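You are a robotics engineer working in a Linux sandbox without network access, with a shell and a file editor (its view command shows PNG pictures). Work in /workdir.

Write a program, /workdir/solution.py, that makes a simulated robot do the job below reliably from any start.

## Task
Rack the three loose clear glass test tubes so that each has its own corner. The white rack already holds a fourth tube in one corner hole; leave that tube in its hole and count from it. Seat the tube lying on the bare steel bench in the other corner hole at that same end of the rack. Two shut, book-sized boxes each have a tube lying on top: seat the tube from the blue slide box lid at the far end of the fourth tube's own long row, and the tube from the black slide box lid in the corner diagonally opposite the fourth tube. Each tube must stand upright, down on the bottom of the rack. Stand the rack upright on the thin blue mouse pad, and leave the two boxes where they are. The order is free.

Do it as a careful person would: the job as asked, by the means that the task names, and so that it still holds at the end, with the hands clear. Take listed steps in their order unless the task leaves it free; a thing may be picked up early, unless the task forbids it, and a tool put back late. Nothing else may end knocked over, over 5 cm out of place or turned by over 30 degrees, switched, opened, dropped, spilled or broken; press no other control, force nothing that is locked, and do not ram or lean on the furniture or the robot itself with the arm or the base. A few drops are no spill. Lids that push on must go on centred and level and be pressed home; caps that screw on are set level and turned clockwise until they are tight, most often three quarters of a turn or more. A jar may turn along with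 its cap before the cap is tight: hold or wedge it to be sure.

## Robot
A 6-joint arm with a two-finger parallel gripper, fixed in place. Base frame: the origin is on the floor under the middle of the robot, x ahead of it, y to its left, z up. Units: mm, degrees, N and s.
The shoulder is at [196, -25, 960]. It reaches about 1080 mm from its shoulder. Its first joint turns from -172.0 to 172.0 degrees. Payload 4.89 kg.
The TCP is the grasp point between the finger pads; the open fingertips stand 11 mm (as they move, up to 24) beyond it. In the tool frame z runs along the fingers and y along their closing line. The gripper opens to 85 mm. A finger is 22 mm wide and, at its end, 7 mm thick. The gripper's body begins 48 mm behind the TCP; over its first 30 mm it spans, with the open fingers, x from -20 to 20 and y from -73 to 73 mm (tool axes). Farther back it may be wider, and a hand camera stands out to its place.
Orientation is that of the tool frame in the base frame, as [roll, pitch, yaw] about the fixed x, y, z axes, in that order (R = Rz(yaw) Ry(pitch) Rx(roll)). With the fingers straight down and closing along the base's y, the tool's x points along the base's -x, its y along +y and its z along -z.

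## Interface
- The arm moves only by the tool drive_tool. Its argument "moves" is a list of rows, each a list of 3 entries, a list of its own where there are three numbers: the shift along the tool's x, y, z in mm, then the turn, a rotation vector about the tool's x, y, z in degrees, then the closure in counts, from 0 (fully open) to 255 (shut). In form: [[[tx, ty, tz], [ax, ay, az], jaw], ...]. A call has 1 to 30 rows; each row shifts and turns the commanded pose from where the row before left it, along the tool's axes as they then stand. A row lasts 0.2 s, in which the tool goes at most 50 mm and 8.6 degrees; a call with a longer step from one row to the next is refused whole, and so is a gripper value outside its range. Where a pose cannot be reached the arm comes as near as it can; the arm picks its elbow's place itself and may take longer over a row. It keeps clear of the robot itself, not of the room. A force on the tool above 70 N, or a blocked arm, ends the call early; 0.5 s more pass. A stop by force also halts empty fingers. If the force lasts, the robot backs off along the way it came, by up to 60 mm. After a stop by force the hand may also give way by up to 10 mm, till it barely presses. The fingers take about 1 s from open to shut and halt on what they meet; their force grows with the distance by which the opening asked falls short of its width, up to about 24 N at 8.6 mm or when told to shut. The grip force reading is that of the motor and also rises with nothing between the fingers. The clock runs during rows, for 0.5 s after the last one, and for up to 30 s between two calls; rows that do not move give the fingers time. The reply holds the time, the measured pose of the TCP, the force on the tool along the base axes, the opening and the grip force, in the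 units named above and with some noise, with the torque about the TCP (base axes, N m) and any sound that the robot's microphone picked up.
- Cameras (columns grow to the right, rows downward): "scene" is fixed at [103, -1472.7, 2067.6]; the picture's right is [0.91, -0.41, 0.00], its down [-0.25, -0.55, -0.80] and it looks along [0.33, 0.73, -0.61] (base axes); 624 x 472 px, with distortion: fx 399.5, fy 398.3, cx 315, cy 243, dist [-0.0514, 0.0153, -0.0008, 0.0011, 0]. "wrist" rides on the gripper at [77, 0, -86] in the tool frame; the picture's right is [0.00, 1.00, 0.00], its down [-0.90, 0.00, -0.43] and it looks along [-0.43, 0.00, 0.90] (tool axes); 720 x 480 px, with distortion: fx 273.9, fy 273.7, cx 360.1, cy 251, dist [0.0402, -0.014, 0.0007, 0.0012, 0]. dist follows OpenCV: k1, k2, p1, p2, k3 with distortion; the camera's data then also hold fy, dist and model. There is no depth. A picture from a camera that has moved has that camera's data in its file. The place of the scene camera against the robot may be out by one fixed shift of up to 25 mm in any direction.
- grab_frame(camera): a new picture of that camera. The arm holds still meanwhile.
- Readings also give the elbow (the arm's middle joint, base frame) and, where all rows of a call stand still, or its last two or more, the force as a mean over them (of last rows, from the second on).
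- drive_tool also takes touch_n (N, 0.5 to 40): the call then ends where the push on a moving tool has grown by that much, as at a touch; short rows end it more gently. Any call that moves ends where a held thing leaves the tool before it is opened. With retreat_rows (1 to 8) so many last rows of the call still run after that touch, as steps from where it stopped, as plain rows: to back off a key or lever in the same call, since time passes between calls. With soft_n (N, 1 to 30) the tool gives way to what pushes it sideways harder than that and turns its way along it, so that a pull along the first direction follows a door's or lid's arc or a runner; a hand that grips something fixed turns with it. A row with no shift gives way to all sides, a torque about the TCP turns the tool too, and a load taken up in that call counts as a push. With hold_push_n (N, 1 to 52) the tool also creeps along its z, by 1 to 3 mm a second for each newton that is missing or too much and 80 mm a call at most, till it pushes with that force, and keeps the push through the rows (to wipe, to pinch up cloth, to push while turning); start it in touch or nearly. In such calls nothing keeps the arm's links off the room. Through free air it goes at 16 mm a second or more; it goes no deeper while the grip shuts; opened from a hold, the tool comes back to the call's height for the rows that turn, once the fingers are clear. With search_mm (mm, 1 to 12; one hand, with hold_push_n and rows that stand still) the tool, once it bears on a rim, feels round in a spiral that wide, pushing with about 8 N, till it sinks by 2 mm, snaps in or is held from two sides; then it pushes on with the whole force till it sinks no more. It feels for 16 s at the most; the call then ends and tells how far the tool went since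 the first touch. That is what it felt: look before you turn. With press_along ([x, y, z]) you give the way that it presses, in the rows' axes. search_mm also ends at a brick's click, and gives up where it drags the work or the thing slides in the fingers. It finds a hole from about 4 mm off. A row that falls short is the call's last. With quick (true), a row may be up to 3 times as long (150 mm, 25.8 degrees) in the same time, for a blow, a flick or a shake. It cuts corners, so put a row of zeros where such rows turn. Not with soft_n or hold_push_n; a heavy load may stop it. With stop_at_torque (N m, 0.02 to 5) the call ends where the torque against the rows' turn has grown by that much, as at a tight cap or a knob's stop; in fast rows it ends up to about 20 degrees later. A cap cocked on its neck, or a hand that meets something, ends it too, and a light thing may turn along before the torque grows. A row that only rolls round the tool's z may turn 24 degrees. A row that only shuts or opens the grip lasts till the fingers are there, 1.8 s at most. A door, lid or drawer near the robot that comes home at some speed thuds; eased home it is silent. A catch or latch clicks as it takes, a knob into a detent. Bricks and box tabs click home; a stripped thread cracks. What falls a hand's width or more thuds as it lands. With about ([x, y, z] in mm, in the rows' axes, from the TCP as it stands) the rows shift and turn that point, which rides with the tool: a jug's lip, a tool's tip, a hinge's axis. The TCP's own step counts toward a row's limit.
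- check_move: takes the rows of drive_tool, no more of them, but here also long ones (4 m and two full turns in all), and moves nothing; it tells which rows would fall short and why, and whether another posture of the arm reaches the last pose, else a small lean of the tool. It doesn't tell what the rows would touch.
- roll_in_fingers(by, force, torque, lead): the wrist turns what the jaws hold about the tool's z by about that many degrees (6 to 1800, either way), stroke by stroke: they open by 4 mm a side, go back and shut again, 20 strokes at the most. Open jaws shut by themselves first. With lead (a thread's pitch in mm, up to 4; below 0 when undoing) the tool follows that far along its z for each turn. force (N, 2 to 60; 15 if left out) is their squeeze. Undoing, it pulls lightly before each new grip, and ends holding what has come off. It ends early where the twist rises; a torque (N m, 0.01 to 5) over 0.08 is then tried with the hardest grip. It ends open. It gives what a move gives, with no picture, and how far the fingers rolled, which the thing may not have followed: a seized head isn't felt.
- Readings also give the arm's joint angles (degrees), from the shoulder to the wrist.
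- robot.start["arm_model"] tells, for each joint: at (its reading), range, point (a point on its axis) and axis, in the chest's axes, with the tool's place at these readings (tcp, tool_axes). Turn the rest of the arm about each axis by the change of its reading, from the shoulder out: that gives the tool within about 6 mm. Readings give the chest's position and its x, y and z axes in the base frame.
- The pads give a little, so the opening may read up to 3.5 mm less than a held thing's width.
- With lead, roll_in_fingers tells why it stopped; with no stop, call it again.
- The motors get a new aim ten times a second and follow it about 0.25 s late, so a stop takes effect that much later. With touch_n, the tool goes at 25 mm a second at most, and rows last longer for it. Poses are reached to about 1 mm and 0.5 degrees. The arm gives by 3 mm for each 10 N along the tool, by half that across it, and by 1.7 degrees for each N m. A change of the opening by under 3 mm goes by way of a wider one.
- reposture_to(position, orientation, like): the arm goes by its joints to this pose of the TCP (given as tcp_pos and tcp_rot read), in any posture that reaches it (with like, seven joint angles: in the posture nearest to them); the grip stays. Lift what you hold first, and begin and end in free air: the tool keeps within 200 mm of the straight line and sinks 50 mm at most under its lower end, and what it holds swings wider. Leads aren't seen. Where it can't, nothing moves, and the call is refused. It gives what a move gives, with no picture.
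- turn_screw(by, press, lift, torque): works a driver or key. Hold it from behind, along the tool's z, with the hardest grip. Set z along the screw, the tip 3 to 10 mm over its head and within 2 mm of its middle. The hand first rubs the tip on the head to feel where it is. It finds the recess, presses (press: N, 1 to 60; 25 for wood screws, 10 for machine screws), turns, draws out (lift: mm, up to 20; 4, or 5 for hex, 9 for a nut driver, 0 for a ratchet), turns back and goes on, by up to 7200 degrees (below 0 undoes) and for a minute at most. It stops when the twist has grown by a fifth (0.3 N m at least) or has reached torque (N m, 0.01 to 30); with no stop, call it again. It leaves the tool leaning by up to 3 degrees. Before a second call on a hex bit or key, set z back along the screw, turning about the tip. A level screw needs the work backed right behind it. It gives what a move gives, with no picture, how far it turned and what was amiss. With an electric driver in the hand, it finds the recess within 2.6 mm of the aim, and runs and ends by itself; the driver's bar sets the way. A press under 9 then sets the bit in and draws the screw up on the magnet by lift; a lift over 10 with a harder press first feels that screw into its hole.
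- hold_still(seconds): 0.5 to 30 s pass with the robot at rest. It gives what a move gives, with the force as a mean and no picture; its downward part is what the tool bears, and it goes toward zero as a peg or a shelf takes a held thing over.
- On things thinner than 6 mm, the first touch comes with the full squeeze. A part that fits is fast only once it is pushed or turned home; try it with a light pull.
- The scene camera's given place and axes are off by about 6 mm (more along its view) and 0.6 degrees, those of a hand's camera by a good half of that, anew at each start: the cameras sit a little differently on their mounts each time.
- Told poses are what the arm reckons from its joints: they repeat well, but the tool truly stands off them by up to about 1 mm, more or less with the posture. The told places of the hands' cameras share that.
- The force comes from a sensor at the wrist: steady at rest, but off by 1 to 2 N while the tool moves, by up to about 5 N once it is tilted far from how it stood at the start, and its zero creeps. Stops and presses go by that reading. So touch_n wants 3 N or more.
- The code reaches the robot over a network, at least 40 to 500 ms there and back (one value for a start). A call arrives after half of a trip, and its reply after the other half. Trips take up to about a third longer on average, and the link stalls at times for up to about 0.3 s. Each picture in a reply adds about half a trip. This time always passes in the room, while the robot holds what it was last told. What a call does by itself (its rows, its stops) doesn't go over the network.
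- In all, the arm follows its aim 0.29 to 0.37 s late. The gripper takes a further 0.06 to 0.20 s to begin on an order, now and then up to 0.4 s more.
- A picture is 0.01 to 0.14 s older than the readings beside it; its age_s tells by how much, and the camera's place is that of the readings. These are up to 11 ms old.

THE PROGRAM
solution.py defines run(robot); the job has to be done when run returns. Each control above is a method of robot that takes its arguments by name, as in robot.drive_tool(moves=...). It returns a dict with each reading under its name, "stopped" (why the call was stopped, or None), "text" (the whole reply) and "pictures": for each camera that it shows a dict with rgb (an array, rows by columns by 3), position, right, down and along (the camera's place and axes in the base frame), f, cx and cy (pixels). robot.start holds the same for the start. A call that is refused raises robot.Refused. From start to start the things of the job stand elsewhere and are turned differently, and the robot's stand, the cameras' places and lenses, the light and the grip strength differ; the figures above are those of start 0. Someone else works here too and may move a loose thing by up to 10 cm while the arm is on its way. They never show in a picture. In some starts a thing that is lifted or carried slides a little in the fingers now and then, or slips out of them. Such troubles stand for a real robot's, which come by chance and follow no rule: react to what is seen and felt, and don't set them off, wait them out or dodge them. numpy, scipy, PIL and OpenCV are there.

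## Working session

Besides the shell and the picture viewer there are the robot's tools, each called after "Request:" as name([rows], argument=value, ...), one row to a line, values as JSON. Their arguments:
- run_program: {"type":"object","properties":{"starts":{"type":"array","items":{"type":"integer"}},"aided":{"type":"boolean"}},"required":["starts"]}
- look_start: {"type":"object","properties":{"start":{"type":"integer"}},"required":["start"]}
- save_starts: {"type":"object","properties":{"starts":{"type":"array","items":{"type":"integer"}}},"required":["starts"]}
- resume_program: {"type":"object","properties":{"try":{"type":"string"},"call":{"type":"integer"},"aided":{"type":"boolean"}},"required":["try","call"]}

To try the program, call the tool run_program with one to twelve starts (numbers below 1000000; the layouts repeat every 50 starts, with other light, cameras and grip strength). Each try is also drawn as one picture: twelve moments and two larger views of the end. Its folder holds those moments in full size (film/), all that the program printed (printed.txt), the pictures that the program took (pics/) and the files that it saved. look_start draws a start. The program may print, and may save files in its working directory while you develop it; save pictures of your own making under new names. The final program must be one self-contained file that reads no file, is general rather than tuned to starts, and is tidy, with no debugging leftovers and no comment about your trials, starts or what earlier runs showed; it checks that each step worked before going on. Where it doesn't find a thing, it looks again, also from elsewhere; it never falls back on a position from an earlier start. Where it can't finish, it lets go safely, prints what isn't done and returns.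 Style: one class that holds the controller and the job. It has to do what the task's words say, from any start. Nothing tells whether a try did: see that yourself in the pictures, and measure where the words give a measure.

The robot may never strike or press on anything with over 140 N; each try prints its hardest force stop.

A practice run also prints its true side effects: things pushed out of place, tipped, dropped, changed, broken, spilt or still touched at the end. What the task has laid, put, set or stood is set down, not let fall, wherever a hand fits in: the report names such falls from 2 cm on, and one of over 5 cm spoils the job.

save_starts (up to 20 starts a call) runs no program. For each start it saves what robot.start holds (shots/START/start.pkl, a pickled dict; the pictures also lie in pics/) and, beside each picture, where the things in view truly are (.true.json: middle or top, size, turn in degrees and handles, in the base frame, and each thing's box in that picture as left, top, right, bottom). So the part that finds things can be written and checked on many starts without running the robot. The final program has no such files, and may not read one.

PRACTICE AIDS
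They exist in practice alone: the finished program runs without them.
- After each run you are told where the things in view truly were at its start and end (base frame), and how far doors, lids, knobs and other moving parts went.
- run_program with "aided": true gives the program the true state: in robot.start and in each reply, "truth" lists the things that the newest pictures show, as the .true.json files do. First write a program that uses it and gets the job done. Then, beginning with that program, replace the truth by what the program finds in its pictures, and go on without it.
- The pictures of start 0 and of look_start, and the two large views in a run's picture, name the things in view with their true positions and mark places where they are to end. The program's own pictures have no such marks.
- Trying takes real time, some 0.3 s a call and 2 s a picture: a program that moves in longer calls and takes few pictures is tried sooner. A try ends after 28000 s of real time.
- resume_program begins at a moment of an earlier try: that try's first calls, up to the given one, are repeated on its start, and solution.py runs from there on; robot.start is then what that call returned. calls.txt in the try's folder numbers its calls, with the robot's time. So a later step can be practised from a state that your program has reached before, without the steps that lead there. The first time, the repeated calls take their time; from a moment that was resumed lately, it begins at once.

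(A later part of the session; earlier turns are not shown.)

```bash
cd /workdir; cat src/20_cam.py src/30_slab.py
```

```text
    # ------------------------------------------------------------------ camera

    def make_view(self, picture):
        """A wrist picture with its geometry and a mask of the pixels that the hand leaves free."""
        rgb, opening = picture["rgb"].astype(np.float32), self.opening()
        view = Record(
            pose=self.pose(), rgb=rgb, grey=rgb @ np.float32([0.25, 0.55, 0.2]),
            told_eye=np.array(picture["position"], float),
            told_axes=np.array([picture["right"], picture["down"], picture["along"]], float),
            focal=np.array([picture["f"], picture.get("fy", picture["f"])]),
            centre=np.array([picture["cx"], picture["cy"]]),
            dist=np.array(picture.get("dist", np.zeros(5)), float))
        to_camera = np.array([[0, 1, 0], [-0.904, 0, -0.428], [-0.428, 0, 0.904]])
        half, tip = opening / 2, fingertip(opening)
        parts = [[(x, y, z) for x in (-20, 31) for y in (-40, 40) for z in (-75, -60)]]
        for side in (-1, 1):
            parts.append([(x, side * y, z) for x in (-13, 13) for y in (half - 1.5, half + 13)
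                          for z in (tip + 3, tip - 42)])
            parts.append([(x, side * y, z) for x in (-21, 21) for y, z in
                          ((half + 1, tip - 36), (half + 28, tip - 42), (76, -58), (76, -75), (6, -70))])
        hidden = np.zeros(rgb.shape[:2], np.uint8)
        for part in parts:
            seen = (np.array(part) - CAMERA) @ to_camera.T
            pixels = seen[:, :2] / seen[:, 2:] * view.focal + view.centre
            cv2.fillConvexPoly(hidden, cv2.convexHull(np.int32(pixels)), 1)
        hidden[[0, -1]] = hidden[:, [0, -1]] = 1
        view.free = 1 - cv2.dilate(hidden, np.ones((11, 11), np.uint8)).astype(np.float32)
        return view

    def camera(self, view, mount=None):
        """Place and axes of the camera, corrected for how it sits on its mount."""
        mount = self.mount if mount is None else mount
        turn = cv2.Rodrigues(np.radians(mount[3:6]))[0]
        return view.told_eye + mount[:3] @ view.told_axes, turn @ view.told_axes

    def project(self, view, points):
        eye, axes = self.camera(view)
        seen = (points - eye) @ axes.T
        depth = np.maximum(seen[..., 2], 1e-3)
        x, y = np.clip(seen[..., 0] / depth, -9, 9), np.clip(seen[..., 1] / depth, -9, 9)
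        r2 = np.minimum(x * x + y * y, 3.0)
        k1, k2, p1, p2, k3 = view.dist
        gain = 1 + r2 * (k1 + r2 * (k2 + r2 * k3))
        bent = np.stack([x * gain + 2 * p1 * x * y + p2 * (r2 + 2 * x * x),
                         y * gain + 2 * p2 * x * y + p1 * (r2 + 2 * y * y)], -1)
        return bent * view.focal + view.centre

    def meet_plane(self, view, pixels, z, mount=None):
        """Where the rays through these pixels meet the level plane at height z."""
        eye, axes = self.camera(view, mount)
        ideal = cv2.undistortPoints(((pixels - view.centre) / view.focal).reshape(-1, 1, 2),
                                    np.eye(3), view.dist)[:, 0]
        rays = np.c_[ideal, np.ones(len(ideal))] @ axes
        return eye + rays * ((z - eye[2]) / rays[:, 2:])

    @staticmethod
    def grid(centre, yaw, half_x, half_y, step):
        """Points of a level map; its columns run along yaw and its rows to the left of that."""
        x = np.arange(-round(half_x / step), round(half_x / step) + 1) * step
        y = np.arange(-round(half_y / step), round(half_y / step) + 1) * step
        return centre + x[None, :, None] * heading(yaw) + y[:, None, None] * heading(yaw + 90)

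    def flatten(self, view, points, colour=False):
        """The picture laid onto a map, and where on the map it is valid."""
        pixels = self.project(view, points).astype(np.float32)
        image = cv2.remap(view.rgb if colour else view.grey, pixels, None, cv2.INTER_CUBIC,
                          borderMode=cv2.BORDER_REPLICATE)
        return image, cv2.remap(view.free, pixels, None, cv2.INTER_NEAREST)

    def fit_mount(self, views, pad):
        """Fit the camera's mount and the pad's height to its print, seen from several sides.

        Returns the six mount corrections, the height, and the rms misfit (None without a fit).
        """
        step, patch, reach = 0.6, 18, 24
        points = self.grid(level(pad.at, self.bench + PAD[2]), pad.yaw, 160, 140, step)
        maps = [self.flatten(view, points) for view in views]
        maps = [(blur(image, 1.2), valid) for image, valid in maps]
        first, valid = maps[0]
        inside = cv2.erode(valid, np.ones((2 * patch + 1,) * 2)) * self.covers(pad, points, -12)
        corners = cv2.goodFeaturesToTrack(first, 80, 0.02, 16, mask=np.uint8(inside), blockSize=9)
        if corners is None:
            return None
        pixels = np.full((len(views), len(corners), 2), np.nan)
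        for n, (col, row) in enumerate(np.int32(corners[:, 0])):
            template = first[row - patch:row + patch + 1, col - patch:col + patch + 1]
            size = patch + reach
            for k, (image, valid) in enumerate(maps):
                window = image[max(row - size, 0):row + size + 1, max(col - size, 0):col + size + 1]
                if window.shape != (2 * size + 1,) * 2:
                    continue
                match = cv2.matchTemplate(window, template, cv2.TM_CCOEFF_NORMED)
                r, c = np.unravel_index(match.argmax(), match.shape)
                place = np.array([col + c - reach, row + r - reach])
                free = valid[place[1] - patch:place[1] + patch, place[0] - patch:place[0] + patch]
                if match[r, c] < 0.85 or min(r, c) == 0 or max(r, c) == 2 * reach or not free.all():
                    continue
                fine = [(a - b) / (2 * (a + b) - 4 * match[r, c] - 1e-6) for a, b in
                        (match[r, [c - 1, c + 1]], match[[r - 1, r + 1], c])]
                point = points[0, 0] + yawed(pad.yaw)[:, :2] @ (place + fine) * step
                pixels[k, n] = self.project(views[k], point)
        found = ~np.isnan(pixels[..., 0])
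        shared = found.sum(0) >= 3
        pixels, found = pixels[:, shared], found[:, shared]
        if shared.sum() < 8 or (found.sum(1) >= 4).sum() < 4:
            return None
        pixels[~found] = views[0].centre

        def misfit(guess):
            hits = np.array([self.meet_plane(view, where, guess[6], guess)[:, :2]
                             for view, where in zip(views, pixels)])
            middle = (hits * found[..., None]).sum(0) / found.sum(0)[:, None]
            prior = (guess - np.r_[np.zeros(6), BENCH_HEIGHT + PAD[2]]) * [0.2, 0.2, 0.2, 2, 2, 2, 1]
            return np.r_[(hits - middle)[found].ravel(), prior]

        fit = least_squares(misfit, np.r_[self.mount, self.bench + PAD[2]], loss="soft_l1", f_scale=0.6)
        return fit.x[:6], fit.x[6], 1.5 * np.median(np.abs(fit.fun[:-7]))

    @staticmethod
    def covers(thing, points, margin=0.0):
        """Which points lie over the thing's footprint, grown by the margin."""
        local = np.abs((points - thing.at) @ yawed(thing.yaw))
        return (local[..., 0] < thing.size[0] / 2 + margin) & (local[..., 1] < thing.size[1] / 2 + margin)

    def in_line(self, view, points, z):
        """The points at height z that a view shows in line with these map points."""
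        eye = self.camera(view)[0]
        return eye + (points - eye) * (z - eye[2]) / (points[0, 0, 2] - eye[2])

    def overlaps(self, view, points, thing):
        """Which map points a view shows before or behind a thing."""
        heights = np.linspace(thing.at[2], self.top(thing), 1 + int(thing.size[2] / 10))
        return np.any([self.covers(thing, self.in_line(view, points, z), 4) for z in heights], 0)

    def top(self, thing):
        """Height of a thing's top; None stands for the bench."""
        return self.bench if thing is None else thing.at[2] + thing.size[2]

    # ------------------------------------------------------------------ seeing the opaque things

    def fuse(self, views, points, feature, colour=False):
        """Mean over the views of a feature of the flattened pictures; 0 where none sees the map."""
        total, count = 0.0, 0.0
        for view in views:
            image, valid = self.flatten(view, points, colour)
            total, count = total + feature(view, image) * valid, count + valid
        return np.float32(total / np.maximum(count, 1))

    @staticmethod
    def best_match(feature, points, kernel, angles, allowed):
        """Place, angle and score at which a turned kernel(x, y) matches a feature map best."""
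        step = np.linalg.norm(points[0, 1] - points[0, 0])
        offsets = np.arange(-int(185 / step), int(185 / step) + 1) * step
        x, y = np.meshgrid(offsets, offsets)
        best = (None, 0.0, -np.inf)
        for angle in angles:
            cos, sin, _ = heading(angle)
            weights = np.float32(kernel(x * cos + y * sin, y * cos - x * sin))
            score = np.where(allowed, cv2.filter2D(feature, -1, weights, borderType=cv2.BORDER_CONSTANT), -9)
            cell = np.unravel_index(score.argmax(), score.shape)
            if score[cell] > best[2]:
                best = (points[cell], float(angle), float(score[cell]))
        return best

    def find_slab(self, views, kind, centre, radius):
        """The pad or a box, by its colour and outline, within a radius of a place; or None."""
        size = PAD if kind == "pad" else BOX

        def likeness(view, image):
            red, green, blue = np.moveaxis(np.maximum(blur(image, 1.0), 1.0), -1, 0)
            white = np.percentile(view.grey[::4, ::4], 92)
            if kind == "pad":
                alike = (red < 0.1 * blue) & (blue > 0.3 * white)
            elif kind == "blue":
                alike = (red > 0.1 * blue) & (red < 0.6 * blue) & (green > 1.12 * red)
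            else:
                alike = (np.abs(red - blue) < 0.3 * green) & (green > 0.13 * white) & (green < 0.5 * white)
            if "rack" in self.things:
                return np.where(self.overlaps(view, points, self.things["rack"]), 0.0, 2.0 * alike - 1.0)
            return 2.0 * alike - 1.0

        def kernel(x, y):
            outside = np.maximum(np.abs(x) - size[0] / 2, np.abs(y) - size[1] / 2)
            inner, ring = (outside < 0) & (outside > -45), (outside >= 0) & (outside < 18)
            return 0.6 * inner / inner.sum() - 0.4 * ring / ring.sum()

        angles = np.arange(0, 180, 6.0)
        for step in (6.0, 2.0):
            points = self.grid(level(centre, self.bench + size[2]), 0, radius + 180, radius + 180, step)
            allowed = (np.linalg.norm((points - centre)[..., :2], axis=-1) <= radius) & (
                np.linalg.norm((points - self.base)[..., :2], axis=-1) < 1020)
            centre, yaw, score = self.best_match(self.fuse(views, points, likeness, True), points,
                                                 kernel, angles, allowed)
            radius, angles = 14.0, yaw + np.arange(-6, 6.1, 1.5)
        if score < (0.38 if kind in self.things else 0.5):
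            return None
        return Record(at=level(centre, self.bench), yaw=yaw, size=size, score=score)

    def find_edge(self, views, things):
        """The bench's front edge: the longest straight step between the robot and these things."""
        middle = level(np.mean([thing.at for thing in things], 0), self.bench)
        step, best = 3.0, (-1.0, None, None)

        def rise(_, image):
            return np.minimum(np.abs(cv2.Sobel(image, cv2.CV_32F, 0, 1, scale=0.125)), 6.0)

        ends = [thing.at for thing in things]
        along = azimuth(max((a - b for a in ends for b in ends), key=np.linalg.norm))
        if heading(along + 90) @ (middle - self.base) < 0:
            along += 180
        for yaw in along + np.arange(-16, 16.1, 0.5):
            points = self.grid(middle - 230 * heading(yaw + 90), yaw, 450, 170, step)
            nearest = min(thing.at @ heading(yaw + 90) - self.extent(thing, yaw + 90) for thing in things)
            score = self.fuse(views, points, rise).mean(1)
            score = (score - cv2.blur(score[:, None], (1, 15))[:, 0]) * (
                points[:, 0] @ heading(yaw + 90) < nearest + 25)
            if score.max() > best[0]:
                best = (score.max(), points[score.argmax(), points.shape[1] // 2], yaw)
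        return Record(at=best[1], yaw=best[2], inward=heading(best[2] + 90), score=best[0])

    @staticmethod
    def extent(thing, angle):
        """Half the width of a thing's footprint along an azimuth."""
        return np.abs(heading(angle - thing.yaw)[:2]) @ thing.size[:2] / 2

    @staticmethod
    def slopes(image, sigma, softness):
        """Gradient of an image, levelled off so that faint edges count nearly as much as strong ones."""
        smooth = blur(image, sigma)
        gradient = np.dstack([cv2.Sobel(smooth, cv2.CV_32F, 1, 0), cv2.Sobel(smooth, cv2.CV_32F, 0, 1)]) / 8
        return gradient / np.sqrt((gradient ** 2).sum(-1, keepdims=True) + softness ** 2)

    def find_rack(self, view, centre, radius, foot):
        """The rack standing at height foot, by the pattern of dark holes in its top; or None."""
        step = 1.5
        points = self.grid(level(centre, foot + RACK[2]), 0, radius + 110, radius + 110, step)
        x, y = np.meshgrid(*[np.arange(-9, 10) * step] * 2)
        ring = np.exp(-((np.hypot(x, y) - HOLE_RADIUS) / 1.5) ** 2)
        ring = np.float32([x, y] / np.maximum(np.hypot(x, y), 1) * ring / ring.sum())

        def holes(_, image):
            slope = self.slopes(image, 0.7, 2.0)
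            return cv2.filter2D(slope[..., 0], -1, ring[0]) + cv2.filter2D(slope[..., 1], -1, ring[1])

        feature = blur(np.maximum(self.fuse([view], points, holes), 0), 1.0)
        margin, best = int(84 / step), (-1.0, None, None)
        rows, cols = feature.shape
        for yaw in np.arange(0, 180, 2.0):
            shifts = np.int32(np.round(HOLES @ yawed(yaw)[:2, :2].T / step)) + margin
            score = sum(feature[r:r + rows - 2 * margin, c:c + cols - 2 * margin] for c, r in shifts) / 12
            row, col = np.unravel_index(score.argmax(), score.shape)
            if score[row, col] > best[0]:
                best = (score[row, col], points[row + margin, col + margin], yaw)
        if best[0] < 0.35:
            return None
        rack = self.fit_rack(view, Record(at=level(best[1], foot), yaw=best[2], size=RACK))
        return rack if rack.score > 0.35 else None

    def fit_rack(self, view, rack):
        """Refine a rack's place on the rims of its holes."""
        step = 0.5
        points = self.grid(rack.at + RACK[2] * UP, rack.yaw, 105, 45, step)
        image, valid = self.flatten(view, points)
        slope = self.slopes(image, 1.5, 2.5) * valid[..., None]
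        normals = np.array([heading(a)[:2] for a in range(0, 360, 10)])
        middle = (np.array(points.shape[1::-1]) - 1) / 2

        def rims(pose):
            centres = HOLES @ yawed(pose[2])[:2, :2].T + pose[:2]
            return (sample(slope, (centres[:, None] + HOLE_RADIUS * normals) / step + middle) * normals).sum(-1)

        fit = minimize(lambda pose: -rims(pose).mean(), np.zeros(3), method="Nelder-Mead",
                       options={"initial_simplex": np.r_[np.zeros((1, 3)), np.eye(3)], "xatol": 0.03})
        rack.at = rack.at + yawed(rack.yaw)[:, :2] @ fit.x[:2]
        rack.yaw, rack.score = rack.yaw + fit.x[2], -fit.fun
        return rack
```

```bash
cd /workdir; cat src/32_tube.py src/34_held.py src/40_look.py
```

```text
    # ------------------------------------------------------------------ seeing glass

    def shows(self, view, points, support):
        """Which map points have the bare top of a support behind them in a view (None: the bench)."""
        behind = self.in_line(view, points, self.top(support))
        if support is None:
            over_bench = (self.camera(view)[0] - self.edge.at) @ self.edge.inward > 0
            clear = (behind - self.edge.at) @ self.edge.inward > (-20 if over_bench else -4)
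        else:
            clear = self.covers(support, behind, -3)
        for thing in self.things.values():
            if thing is not support and self.top(thing) > self.top(support):
                clear &= ~self.overlaps(view, points, thing)
        return clear

    def spot_tubes(self, views, support, centre, radius, count=3):
        """Likely tubes lying on a support near a place, best first: long pairs of fine parallel lines."""
        centre = level(centre, self.top(support) + TUBE_RADIUS)
        step = 1.0
        points = self.grid(centre, 0, radius + 80, radius + 80, step)
        size, middle = len(points), len(points) // 2
        rows = np.arange(size)
        maps = []
        for view in views:
            image, valid = self.flatten(view, points)
            valid = valid * self.shows(view, points, support)
            if valid.sum() > 4000:
                eye = self.camera(view)[0]
                fine = np.abs(cv2.Sobel(cv2.blur(image, (13, 1)), cv2.CV_32F, 0, 2, ksize=3))
                maps.append((image, valid, eye, max(3.5 * np.median(fine[valid > 0]), 2.5)))
        near = np.hypot(*np.meshgrid(rows - middle, rows - middle)) * step <= radius
        peaks = []
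        for yaw in np.arange(0, 180, 2.0) if maps else ():
            turn = cv2.getRotationMatrix2D((middle, middle), yaw, 1.0)
            total, seen = 0.0, 0.0
            for image, valid, eye, grain in maps:
                turned = cv2.blur(cv2.warpAffine(image, turn, (size, size), flags=cv2.INTER_CUBIC), (13, 1))
                free = cv2.erode(cv2.warpAffine(valid, turn, (size, size), flags=cv2.INTER_NEAREST),
                                 np.ones((5, 15), np.uint8))
                fine = cv2.blur(cv2.Sobel(turned, cv2.CV_32F, 0, 2, ksize=3) ** 2, (1, 3))
                line = fine / (fine + np.float32(grain ** 2))
                aside = (rows - middle) * step - (eye - centre) @ heading(yaw + 90)
                half = TUBE_RADIUS * np.hypot(1, aside / (eye[2] - centre[2]))
                inner, outer = ([np.clip(np.int32(rows + side * width / step + 0.5), 0, size - 1)
                                 for side in (-1, 1)] for width in (half * 0.95, half * 1.35 + 2))
                both = free[inner[0]] * free[inner[1]]
                pair = (np.minimum(line[inner[0]], line[inner[1]]) - (line[outer[0]] + line[outer[1]]) / 2) * both
                total, seen = total + pair, seen + both
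            length = (int(136 / step), 1)
            score = cv2.blur(total, length) / np.sqrt(np.maximum(cv2.blur(seen, length), 1) * len(maps)) * near
            for _ in range(count):
                row, col = np.unravel_index(score.argmax(), score.shape)
                place = centre + yawed(yaw)[:, :2] @ [col - middle, row - middle] * step
                peaks.append(Record(at=place, yaw=yaw, score=float(score[row, col])))
                score[max(row - 20, 0):row + 20, max(col - 120, 0):col + 120] = 0
        return self.distinct(peaks, count)

    @staticmethod
    def distinct(tubes, count):
        """The best of these sightings that are not the same tube over again."""
        kept = []
        for tube in sorted(tubes, key=lambda tube: -tube.score):
            gaps = [np.abs((tube.at - other.at) @ yawed(other.yaw)) for other in kept]
            if len(kept) < count and all(gap[0] > 110 or gap[1] > 25 for gap in gaps):
                kept.append(tube)
        return kept

    def creases(self, view):
        """Per pixel, how clearly a fine line runs in each of twelve directions (0 to 1)."""
        if not hasattr(view, "creases"):
            smooth = blur(view.grey, 0.75)
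            xx, xy, yy = (cv2.Sobel(smooth, cv2.CV_32F, *order, ksize=3) for order in ((2, 0), (1, 1), (0, 2)))
            layers = []
            for angle in np.arange(0, 180, 15.0):
                cos, sin, _ = heading(angle)
                stroke = np.zeros((9, 9), np.float32)
                for t in np.linspace(-2.5, 2.5, 21):
                    stroke += np.outer(*(np.maximum(1 - np.abs(np.arange(-4, 5) - t * d), 0) for d in (sin, cos)))
                across = np.float32(sin * sin * xx - 2 * sin * cos * xy + cos * cos * yy)
                layers.append(cv2.filter2D(across, -1, stroke / stroke.sum()) ** 2)
            power = np.dstack(layers)
            grain = max(8 * np.median(power[::3, ::3][view.free[::3, ::3] > 0]), 3.0)
            around = blur(power.mean(-1), 1.5)[..., None]
            view.creases = np.float32(power / (power + grain + 0.7 * around))
        return view.creases

    def trace(self, view, curves):
        """How clearly each point of these curves (..., n, 3) lies on a line, and if it is in view."""
        pixels = self.project(view, curves)
        tangent = np.gradient(pixels, axis=-2)
        layer = np.int32(np.round(np.degrees(np.arctan2(tangent[..., 1], tangent[..., 0])) / 15)) % 12
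        creases = self.creases(view)
        pixels = np.clip(pixels, 0, np.array(creases.shape[1::-1]) - 1.001)
        col, row = np.int32(pixels[..., 0]), np.int32(pixels[..., 1])
        u, v = pixels[..., 0] - col, pixels[..., 1] - row
        value = ((creases[row, col, layer] * (1 - u) + creases[row, col + 1, layer] * u) * (1 - v)
                 + (creases[row + 1, col, layer] * (1 - u) + creases[row + 1, col + 1, layer] * u) * v)
        return value, view.free[row, col]

    def outline(self, view, part, ends, axis, grow=0.0, stretch=(0, 1)):
        """Curves that a part of a tube shows in a view, for an array of places of that part.

        "wall" is a stretch of both flanks, measured along the axis from each place; "mouth" is the
        rim; "foot" is the round end. The axis points out of the tube at the end that is meant.
        """
        sight = ends - self.camera(view)[0]
        side = np.cross(sight, axis)
        side /= np.linalg.norm(side, axis=-1, keepdims=True)
        ends, axis, sight, side = (vectors[..., None, :] for vectors in (ends, axis, sight, side))
        radius = TUBE_RADIUS - 0.3 + grow
        if part == "wall":
            line = ends + np.linspace(*stretch, 40)[:, None] * axis
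            return np.stack([line - radius * side, line + radius * side], -3)
        if part == "mouth":
            turn = np.linspace(0, 2 * np.pi, 33)[:, None]
            return ends - 0.6 * axis + (radius + 0.6) * (np.cos(turn) * side + np.sin(turn) * np.cross(axis, side))
        turn = np.linspace(0.1, np.pi - 0.1, 20)[:, None]
        out = np.cross(side, sight)
        out /= np.linalg.norm(out, axis=-1, keepdims=True)
        return ends - TUBE_RADIUS * axis + radius * (np.cos(turn) * side + np.sin(turn) * out)

    def evidence(self, views, part, ends, axis, stretch=(0, 1)):
        """How much better a part's outline fits the views than one drawn just outside it."""
        total, seen = 0.0, 0.0
        for view in views:
            value, free = self.trace(view, self.outline(view, part, ends, axis, 0.0, stretch))
            gap = max(2.5, 4.5 * np.linalg.norm(ends[0] - view.told_eye) / view.focal[0])
            outside = self.trace(view, self.outline(view, part, ends, axis, gap, stretch))[0]
            value, free = ((a.reshape(ends.shape[:-1] + (-1,))) for a in (value - 0.7 * outside, free))
            total, seen = total + (value * free).mean(-1), seen + free.mean(-1)
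        return total / np.maximum(seen, 0.5 * len(views))

    def fit_tube(self, views, guess, slack=40.0):
        """Refine a lying tube in close views; its yaw then points from its foot to its mouth.

        score tells how well the flanks fit, ends how well the ends do, and sure by how much
        better they do than those of the tube turned end for end.
        """
        at, yaw = guess.at, guess.yaw
        for span, fine in ((4.0, 0.5), (0.6, 0.15)):
            shifts, turns = np.meshgrid(*[np.arange(-span, span + 0.01, fine)] * 2)
            places = at + shifts.reshape(-1, 1) * heading(yaw + 90)
            axes = np.array([heading(yaw + 0.8 * turn) for turn in turns.ravel()])
            walls = self.evidence(views, "wall", places, axes, (-60, 60))
            at, yaw = places[walls.argmax()], azimuth(axes[walls.argmax()])
        slides = np.arange(-slack, slack + 0.01, 0.4)[:, None] * heading(yaw)
        fits = []
        for way in (yaw, yaw + 180):
            axis = heading(way)
            mouth = self.evidence(views, "mouth", at + slides + TUBE_HALF * axis, axis)
            foot = self.evidence(views, "foot", at + slides - TUBE_HALF * axis, -axis)
            score = mouth + cv2.dilate(foot[:, None], np.ones((5, 1)))[:, 0]
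            fits.append((score.max() / 2, at + slides[score.argmax()], way))
        (ends, at, yaw), other = sorted(fits, key=lambda fit: -fit[0])
        return Record(at=at, yaw=wrap(yaw), score=walls.max(), ends=ends, sure=ends - other[0])

    def standing_tubes(self, views, rack, corners):
        """For each corner hole, how clearly a seated tube shows in it, mouth up."""
        leans = np.stack(np.meshgrid(*[np.arange(-15, 15.1, 0.6)] * 2, [0.0]), -1).reshape(-1, 3)
        leans = leans[np.linalg.norm(leans, axis=1) <= 15]
        above = RACK_FLOOR + 2 * TUBE_HALF - RACK[2]
        scores = []
        for corner in corners:
            mouths = self.hole(rack, corner) + above * UP + leans
            axes = UP + leans / (2 * TUBE_HALF)
            rim = self.evidence(views, "mouth", mouths, UP)
            wall = self.evidence(views, "wall", mouths, axes, (-above + 12, -8))
            scores.append((0.65 * rim + 0.35 * wall).max())
        return np.array(scores)

    @staticmethod
    def hole(rack, corner):
        """Middle of a corner hole in the rack's top; a corner is a pair of signs along its axes."""
        return rack.at + yawed(rack.yaw) @ np.r_[HOLES[-1] * corner, RACK[2]]


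    def foot_outline(self, view, centres, axis):
        """For places of a held tube's round end (tool frame), how well its outermost edge fits a view."""
        place, axes = view.pose
        ends = place + (centres - TUBE_RADIUS * axis) @ axes.T
        pixels = self.project(view, self.outline(view, "foot", ends, -axes @ axis))
        outward = pixels - self.project(view, place + centres @ axes.T)[:, None]
        outward /= np.linalg.norm(outward, axis=-1, keepdims=True)
        colours = np.array([sample(view.rgb, np.maximum(pixels + offset * outward, 0))
                            for offset in (-1.4, 1.4, 4, 7)]).reshape(4, len(centres), 5, -1, 3).mean(3)
        steps = np.linalg.norm(np.diff(colours, axis=0), axis=-1)
        steps /= steps + 22
        return (steps[0] - steps[1:].max(0)).mean(-1) * (pixels[..., 1] > 2).all(-1)
    # ------------------------------------------------------------------ looking

    def snap(self):
        """A view from where the hand stands."""
        self.state = self.robot.hold_still(seconds=0.5)
        self.view = self.make_view(self.robot.grab_frame(camera="wrist")["pictures"]["wrist"])
        return self.view

    def views_from(self, poses):
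        """Views from those of the poses that the arm can safely get to."""
        return [self.snap() for pose in poses if self.room_at(*pose) > 10 and self.travel(*pose)]

    def look_down(self, target, height, turn=0.0):
        """A view from straight above a point, with the hand turned about that far from how it is."""
        now = azimuth(self.pose()[1][:, 0]) + turn
        roll = self.joints()[5]
        for rise, pull in ((0, 0), (0, 30), (30, 0), (30, 60), (70, 90), (120, 130)):
            eye = target + (height + rise) * UP - pull * heading(self.bearing(target))
            choices = []
            for angle in now + np.arange(-180, 180, 30.0):
                axes = hand(angle, 15)
                joints = self.inverse(eye - axes @ CAMERA, axes)
                if joints is not None and self.room_at(eye - axes @ CAMERA, axes) > 20:
                    cost = abs(angle - now) + 0.3 * abs(joints[5] - roll) + 4 * max(45 - joints[2], 0)
                    choices.append((cost, eye - axes @ CAMERA, axes))
            for _, place, axes in sorted(choices, key=lambda choice: choice[0])[:3]:
                if self.travel(place, axes):
                    return [self.snap()]
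        return []

    def overview_pose(self, bearing, radius=680.0):
        return self.base + radius * heading(bearing) + (self.bench + 340) * UP, hand(bearing + 180, 0)

    def survey(self):
        """Find the pad, the boxes, the bench's edge and the rack from above; returns the views."""
        start = self.bearing(self.things["pad"].at if self.things else self.pose()[0])
        bearings, views, found = [], [], {}
        for offset in (0, 22, -22, 44, -44, 66, -66, 88, -88, 11, -11, 33, -33):
            seen = [self.bearing(thing.at) for thing in found.values()]
            if abs(start + offset) > 150 or seen and min(abs(start + offset - b) for b in seen) > 45:
                continue
            bearings.append(start + offset)
            views += self.views_from([self.overview_pose(bearings[-1])])
            slabs = {kind: self.find_slab(views, kind, self.base, 1020) for kind in SLABS if views}
            found = {kind: slab for kind, slab in slabs.items() if slab}
            if len(found) == 3 and all(min(abs(self.bearing(thing.at) - b) for b in bearings) < 13
                                       for thing in found.values()):
                break
        self.things.update(found)
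        missing = [kind for kind in SLABS if kind not in self.things]
        if missing:
            raise RuntimeError("not found: " + ", ".join(missing))
        if self.edge is None:
            self.edge = self.find_edge(views, list(found.values()))
        return views

    def calibrate(self, views):
        """Work out how the wrist camera sits on its mount, from views of the pad."""
        for _ in range(2):
            pad = self.things["pad"]
            out = self.bearing(pad.at)
            aim = self.edge.at + self.edge.inward * min((pad.at - self.edge.at) @ self.edge.inward - 30, 250)
            aim = aim + heading(self.edge.yaw) * ((pad.at - aim) @ heading(self.edge.yaw))
            poses = []
            for turn, tilt, distance, aside in ((180, 0, 240, 0), (180, -30, 290, 0), (-90, 10, 230, -50),
                                                (-30, 35, 280, 0), (90, 10, 310, 50)):
                axes = hand(out + turn, tilt)
                eye = aim + aside * heading(out + 90) - distance * (axes @ [-0.26, 0, 0.97])
                poses.append((eye - axes @ CAMERA, axes))
            close = self.views_from(poses)
            for _ in range(2):
                fit = self.fit_mount(close + views, pad) if close else None
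                if fit is None or fit[2] > 0.7:
                    break
                self.mount, self.bench = fit[0], fit[1] - PAD[2]
            else:
                for thing in [self.edge, *self.things.values()]:
                    thing.at = level(thing.at, self.bench)
                return close
            views = self.survey()
        raise RuntimeError("the wrist camera could not be calibrated")

    def note_slabs(self, views, place):
        """Look again for the pad and the boxes that were last seen near a place."""
        for kind in SLABS:
            if np.linalg.norm(self.things[kind].at - place) < 160:
                self.things[kind] = self.find_slab(views, kind, self.things[kind].at, 120) or self.things[kind]

    def note_rack(self, views, centre, radius):
        """Look for the rack in views and keep the best sighting, with its corners named as before."""
        before, pad = self.things.get("rack"), self.things["pad"]
        foot = before.at[2] if before else self.bench
        sightings = [(self.find_rack(view, centre, radius, foot), view) for view in views]
        sightings = [(rack, view) for rack, view in sightings if rack]
        if not sightings:
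            return None
        rack, view = max(sightings, key=lambda sighting: sighting[0].score)
        under = self.top(pad if self.covers(pad, rack.at) else None)
        if abs(under - foot) > 1:
            rack = self.find_rack(view, rack.at, 12, under) or rack
        if before:
            rack.yaw = before.yaw + (rack.yaw - before.yaw + 90) % 180 - 90
        self.things["rack"] = rack
        return rack

    def inspect_rack(self):
        """Find the rack and look at it closely; returns how clearly each corner holds a tube."""
        for attempt in range(4):
            if "rack" not in self.things or attempt > 1:
                middle = (self.things["blue"].at + self.things["black"].at) / 2
                if self.note_rack(self.survey(), middle, 520) is None:
                    continue
            rough = self.things["rack"]
            views = self.look_down(rough.at, 320 + 30 * attempt)
            rack = self.note_rack(views, rough.at, 130) if views else None
            if rack is None or np.linalg.norm(rack.at - rough.at) > 40:
                continue
            self.note_slabs(views, rack.at)
            clear = self.standing_tubes(views, rack, CORNERS)
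            if np.any((clear > 0.3) & (clear < 0.5)) or clear.max() < 0.5:
                views += self.look_down(rack.at + 25 * heading(self.edge.yaw - 90), 290, 60)
                clear = self.standing_tubes(views, rack, CORNERS)
            if self.filled and (sum(clear[CORNERS.index((-x, -y))] for x, y in self.filled)
                                > sum(clear[CORNERS.index(corner)] for corner in self.filled) + 0.2):
                rack.yaw, clear = rack.yaw + 180, clear[::-1]
            return dict(zip(CORNERS, clear))
        raise RuntimeError("the rack was not found standing")

    def low_views(self):
        """Slanting views along the bench's front, in which bare steel mirrors no lamps."""
        ends = [(self.things[kind].at - self.edge.at) @ heading(self.edge.yaw) for kind in ("black", "blue")]
        places = [self.edge.at + along * heading(self.edge.yaw) - 45 * self.edge.inward + 175 * UP
                  for along in np.linspace(*ends, 6)[1:-1]]
        return self.views_from([(place, hand(self.edge.yaw - 90, -25)) for place in places])

    def spot_on_bench(self, views):
        """Likely tubes on the bare bench, from one box to past the other."""
        ends = sorted((self.things[kind].at - self.edge.at) @ heading(self.edge.yaw) for kind in ("black", "blue"))
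        sightings = []
        for along in np.linspace(ends[0] + 60, ends[1] - 60, 4):
            centre = self.edge.at + along * heading(self.edge.yaw) + 115 * self.edge.inward
            sightings += self.spot_tubes(views, None, centre, 175)
        return self.distinct(sightings, 5)

    def examine(self, guess):
        """Look at a likely tube from above both its ends; the tube if it is one, else None."""
        views = []
        for height, turn in ((175, 0), (165, 90)):
            ends = [guess.at + side * 68 * heading(guess.yaw) for side in (-1, 1)]
            for end in sorted(ends, key=lambda end: np.linalg.norm(end - self.pose()[0])):
                views += self.look_down(end, height, turn)
                turn = 0
            if not views:
                return None
            guess = self.fit_tube(views, guess, 65)
            if guess.score < 0.25:
                return None
            if guess.score > 0.35 and guess.ends > 0.3 and guess.sure > 0.09:
                return guess
        return guess if guess.ends > 0.27 and guess.sure > 0.04 else None

    def find_tube(self, name):
        """A close sighting of a loose tube, sought ever farther from where it was last; or None."""
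        last, refuted = self.tubes[name], []
        others = [tube for other, tube in self.tubes.items() if other != name]

        def nearby():
            views = self.look_down(last.at, 270)
            if not views:
                return []
            self.note_slabs(views, last.at)
            return [tube for support in [None] + [self.things[kind] for kind in SLABS]
                    for tube in self.spot_tubes(views, support, last.at, 150)]

        def anywhere():
            views = self.survey()
            self.note_rack(views, self.things["rack"].at, 150)
            views += self.low_views()
            return self.spot_on_bench(views) + [
                tube for kind in SLABS
                for tube in self.spot_tubes(views, self.things[kind], self.things[kind].at, 120)]

        for search in (lambda: [last], nearby, anywhere):
            likely = [tube for tube in search() if tube.score > 0.18 and all(
                len(self.distinct([tube, other], 2)) == 2 for other in others + refuted)]
            for guess in self.distinct(likely, 3):
                self.tubes[name] = guess
                tube = self.examine(guess)
                if tube:
                    self.tubes[name] = tube
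                    return tube
                if guess is not last:
                    refuted.append(guess)
        self.tubes[name] = last
        return None
```

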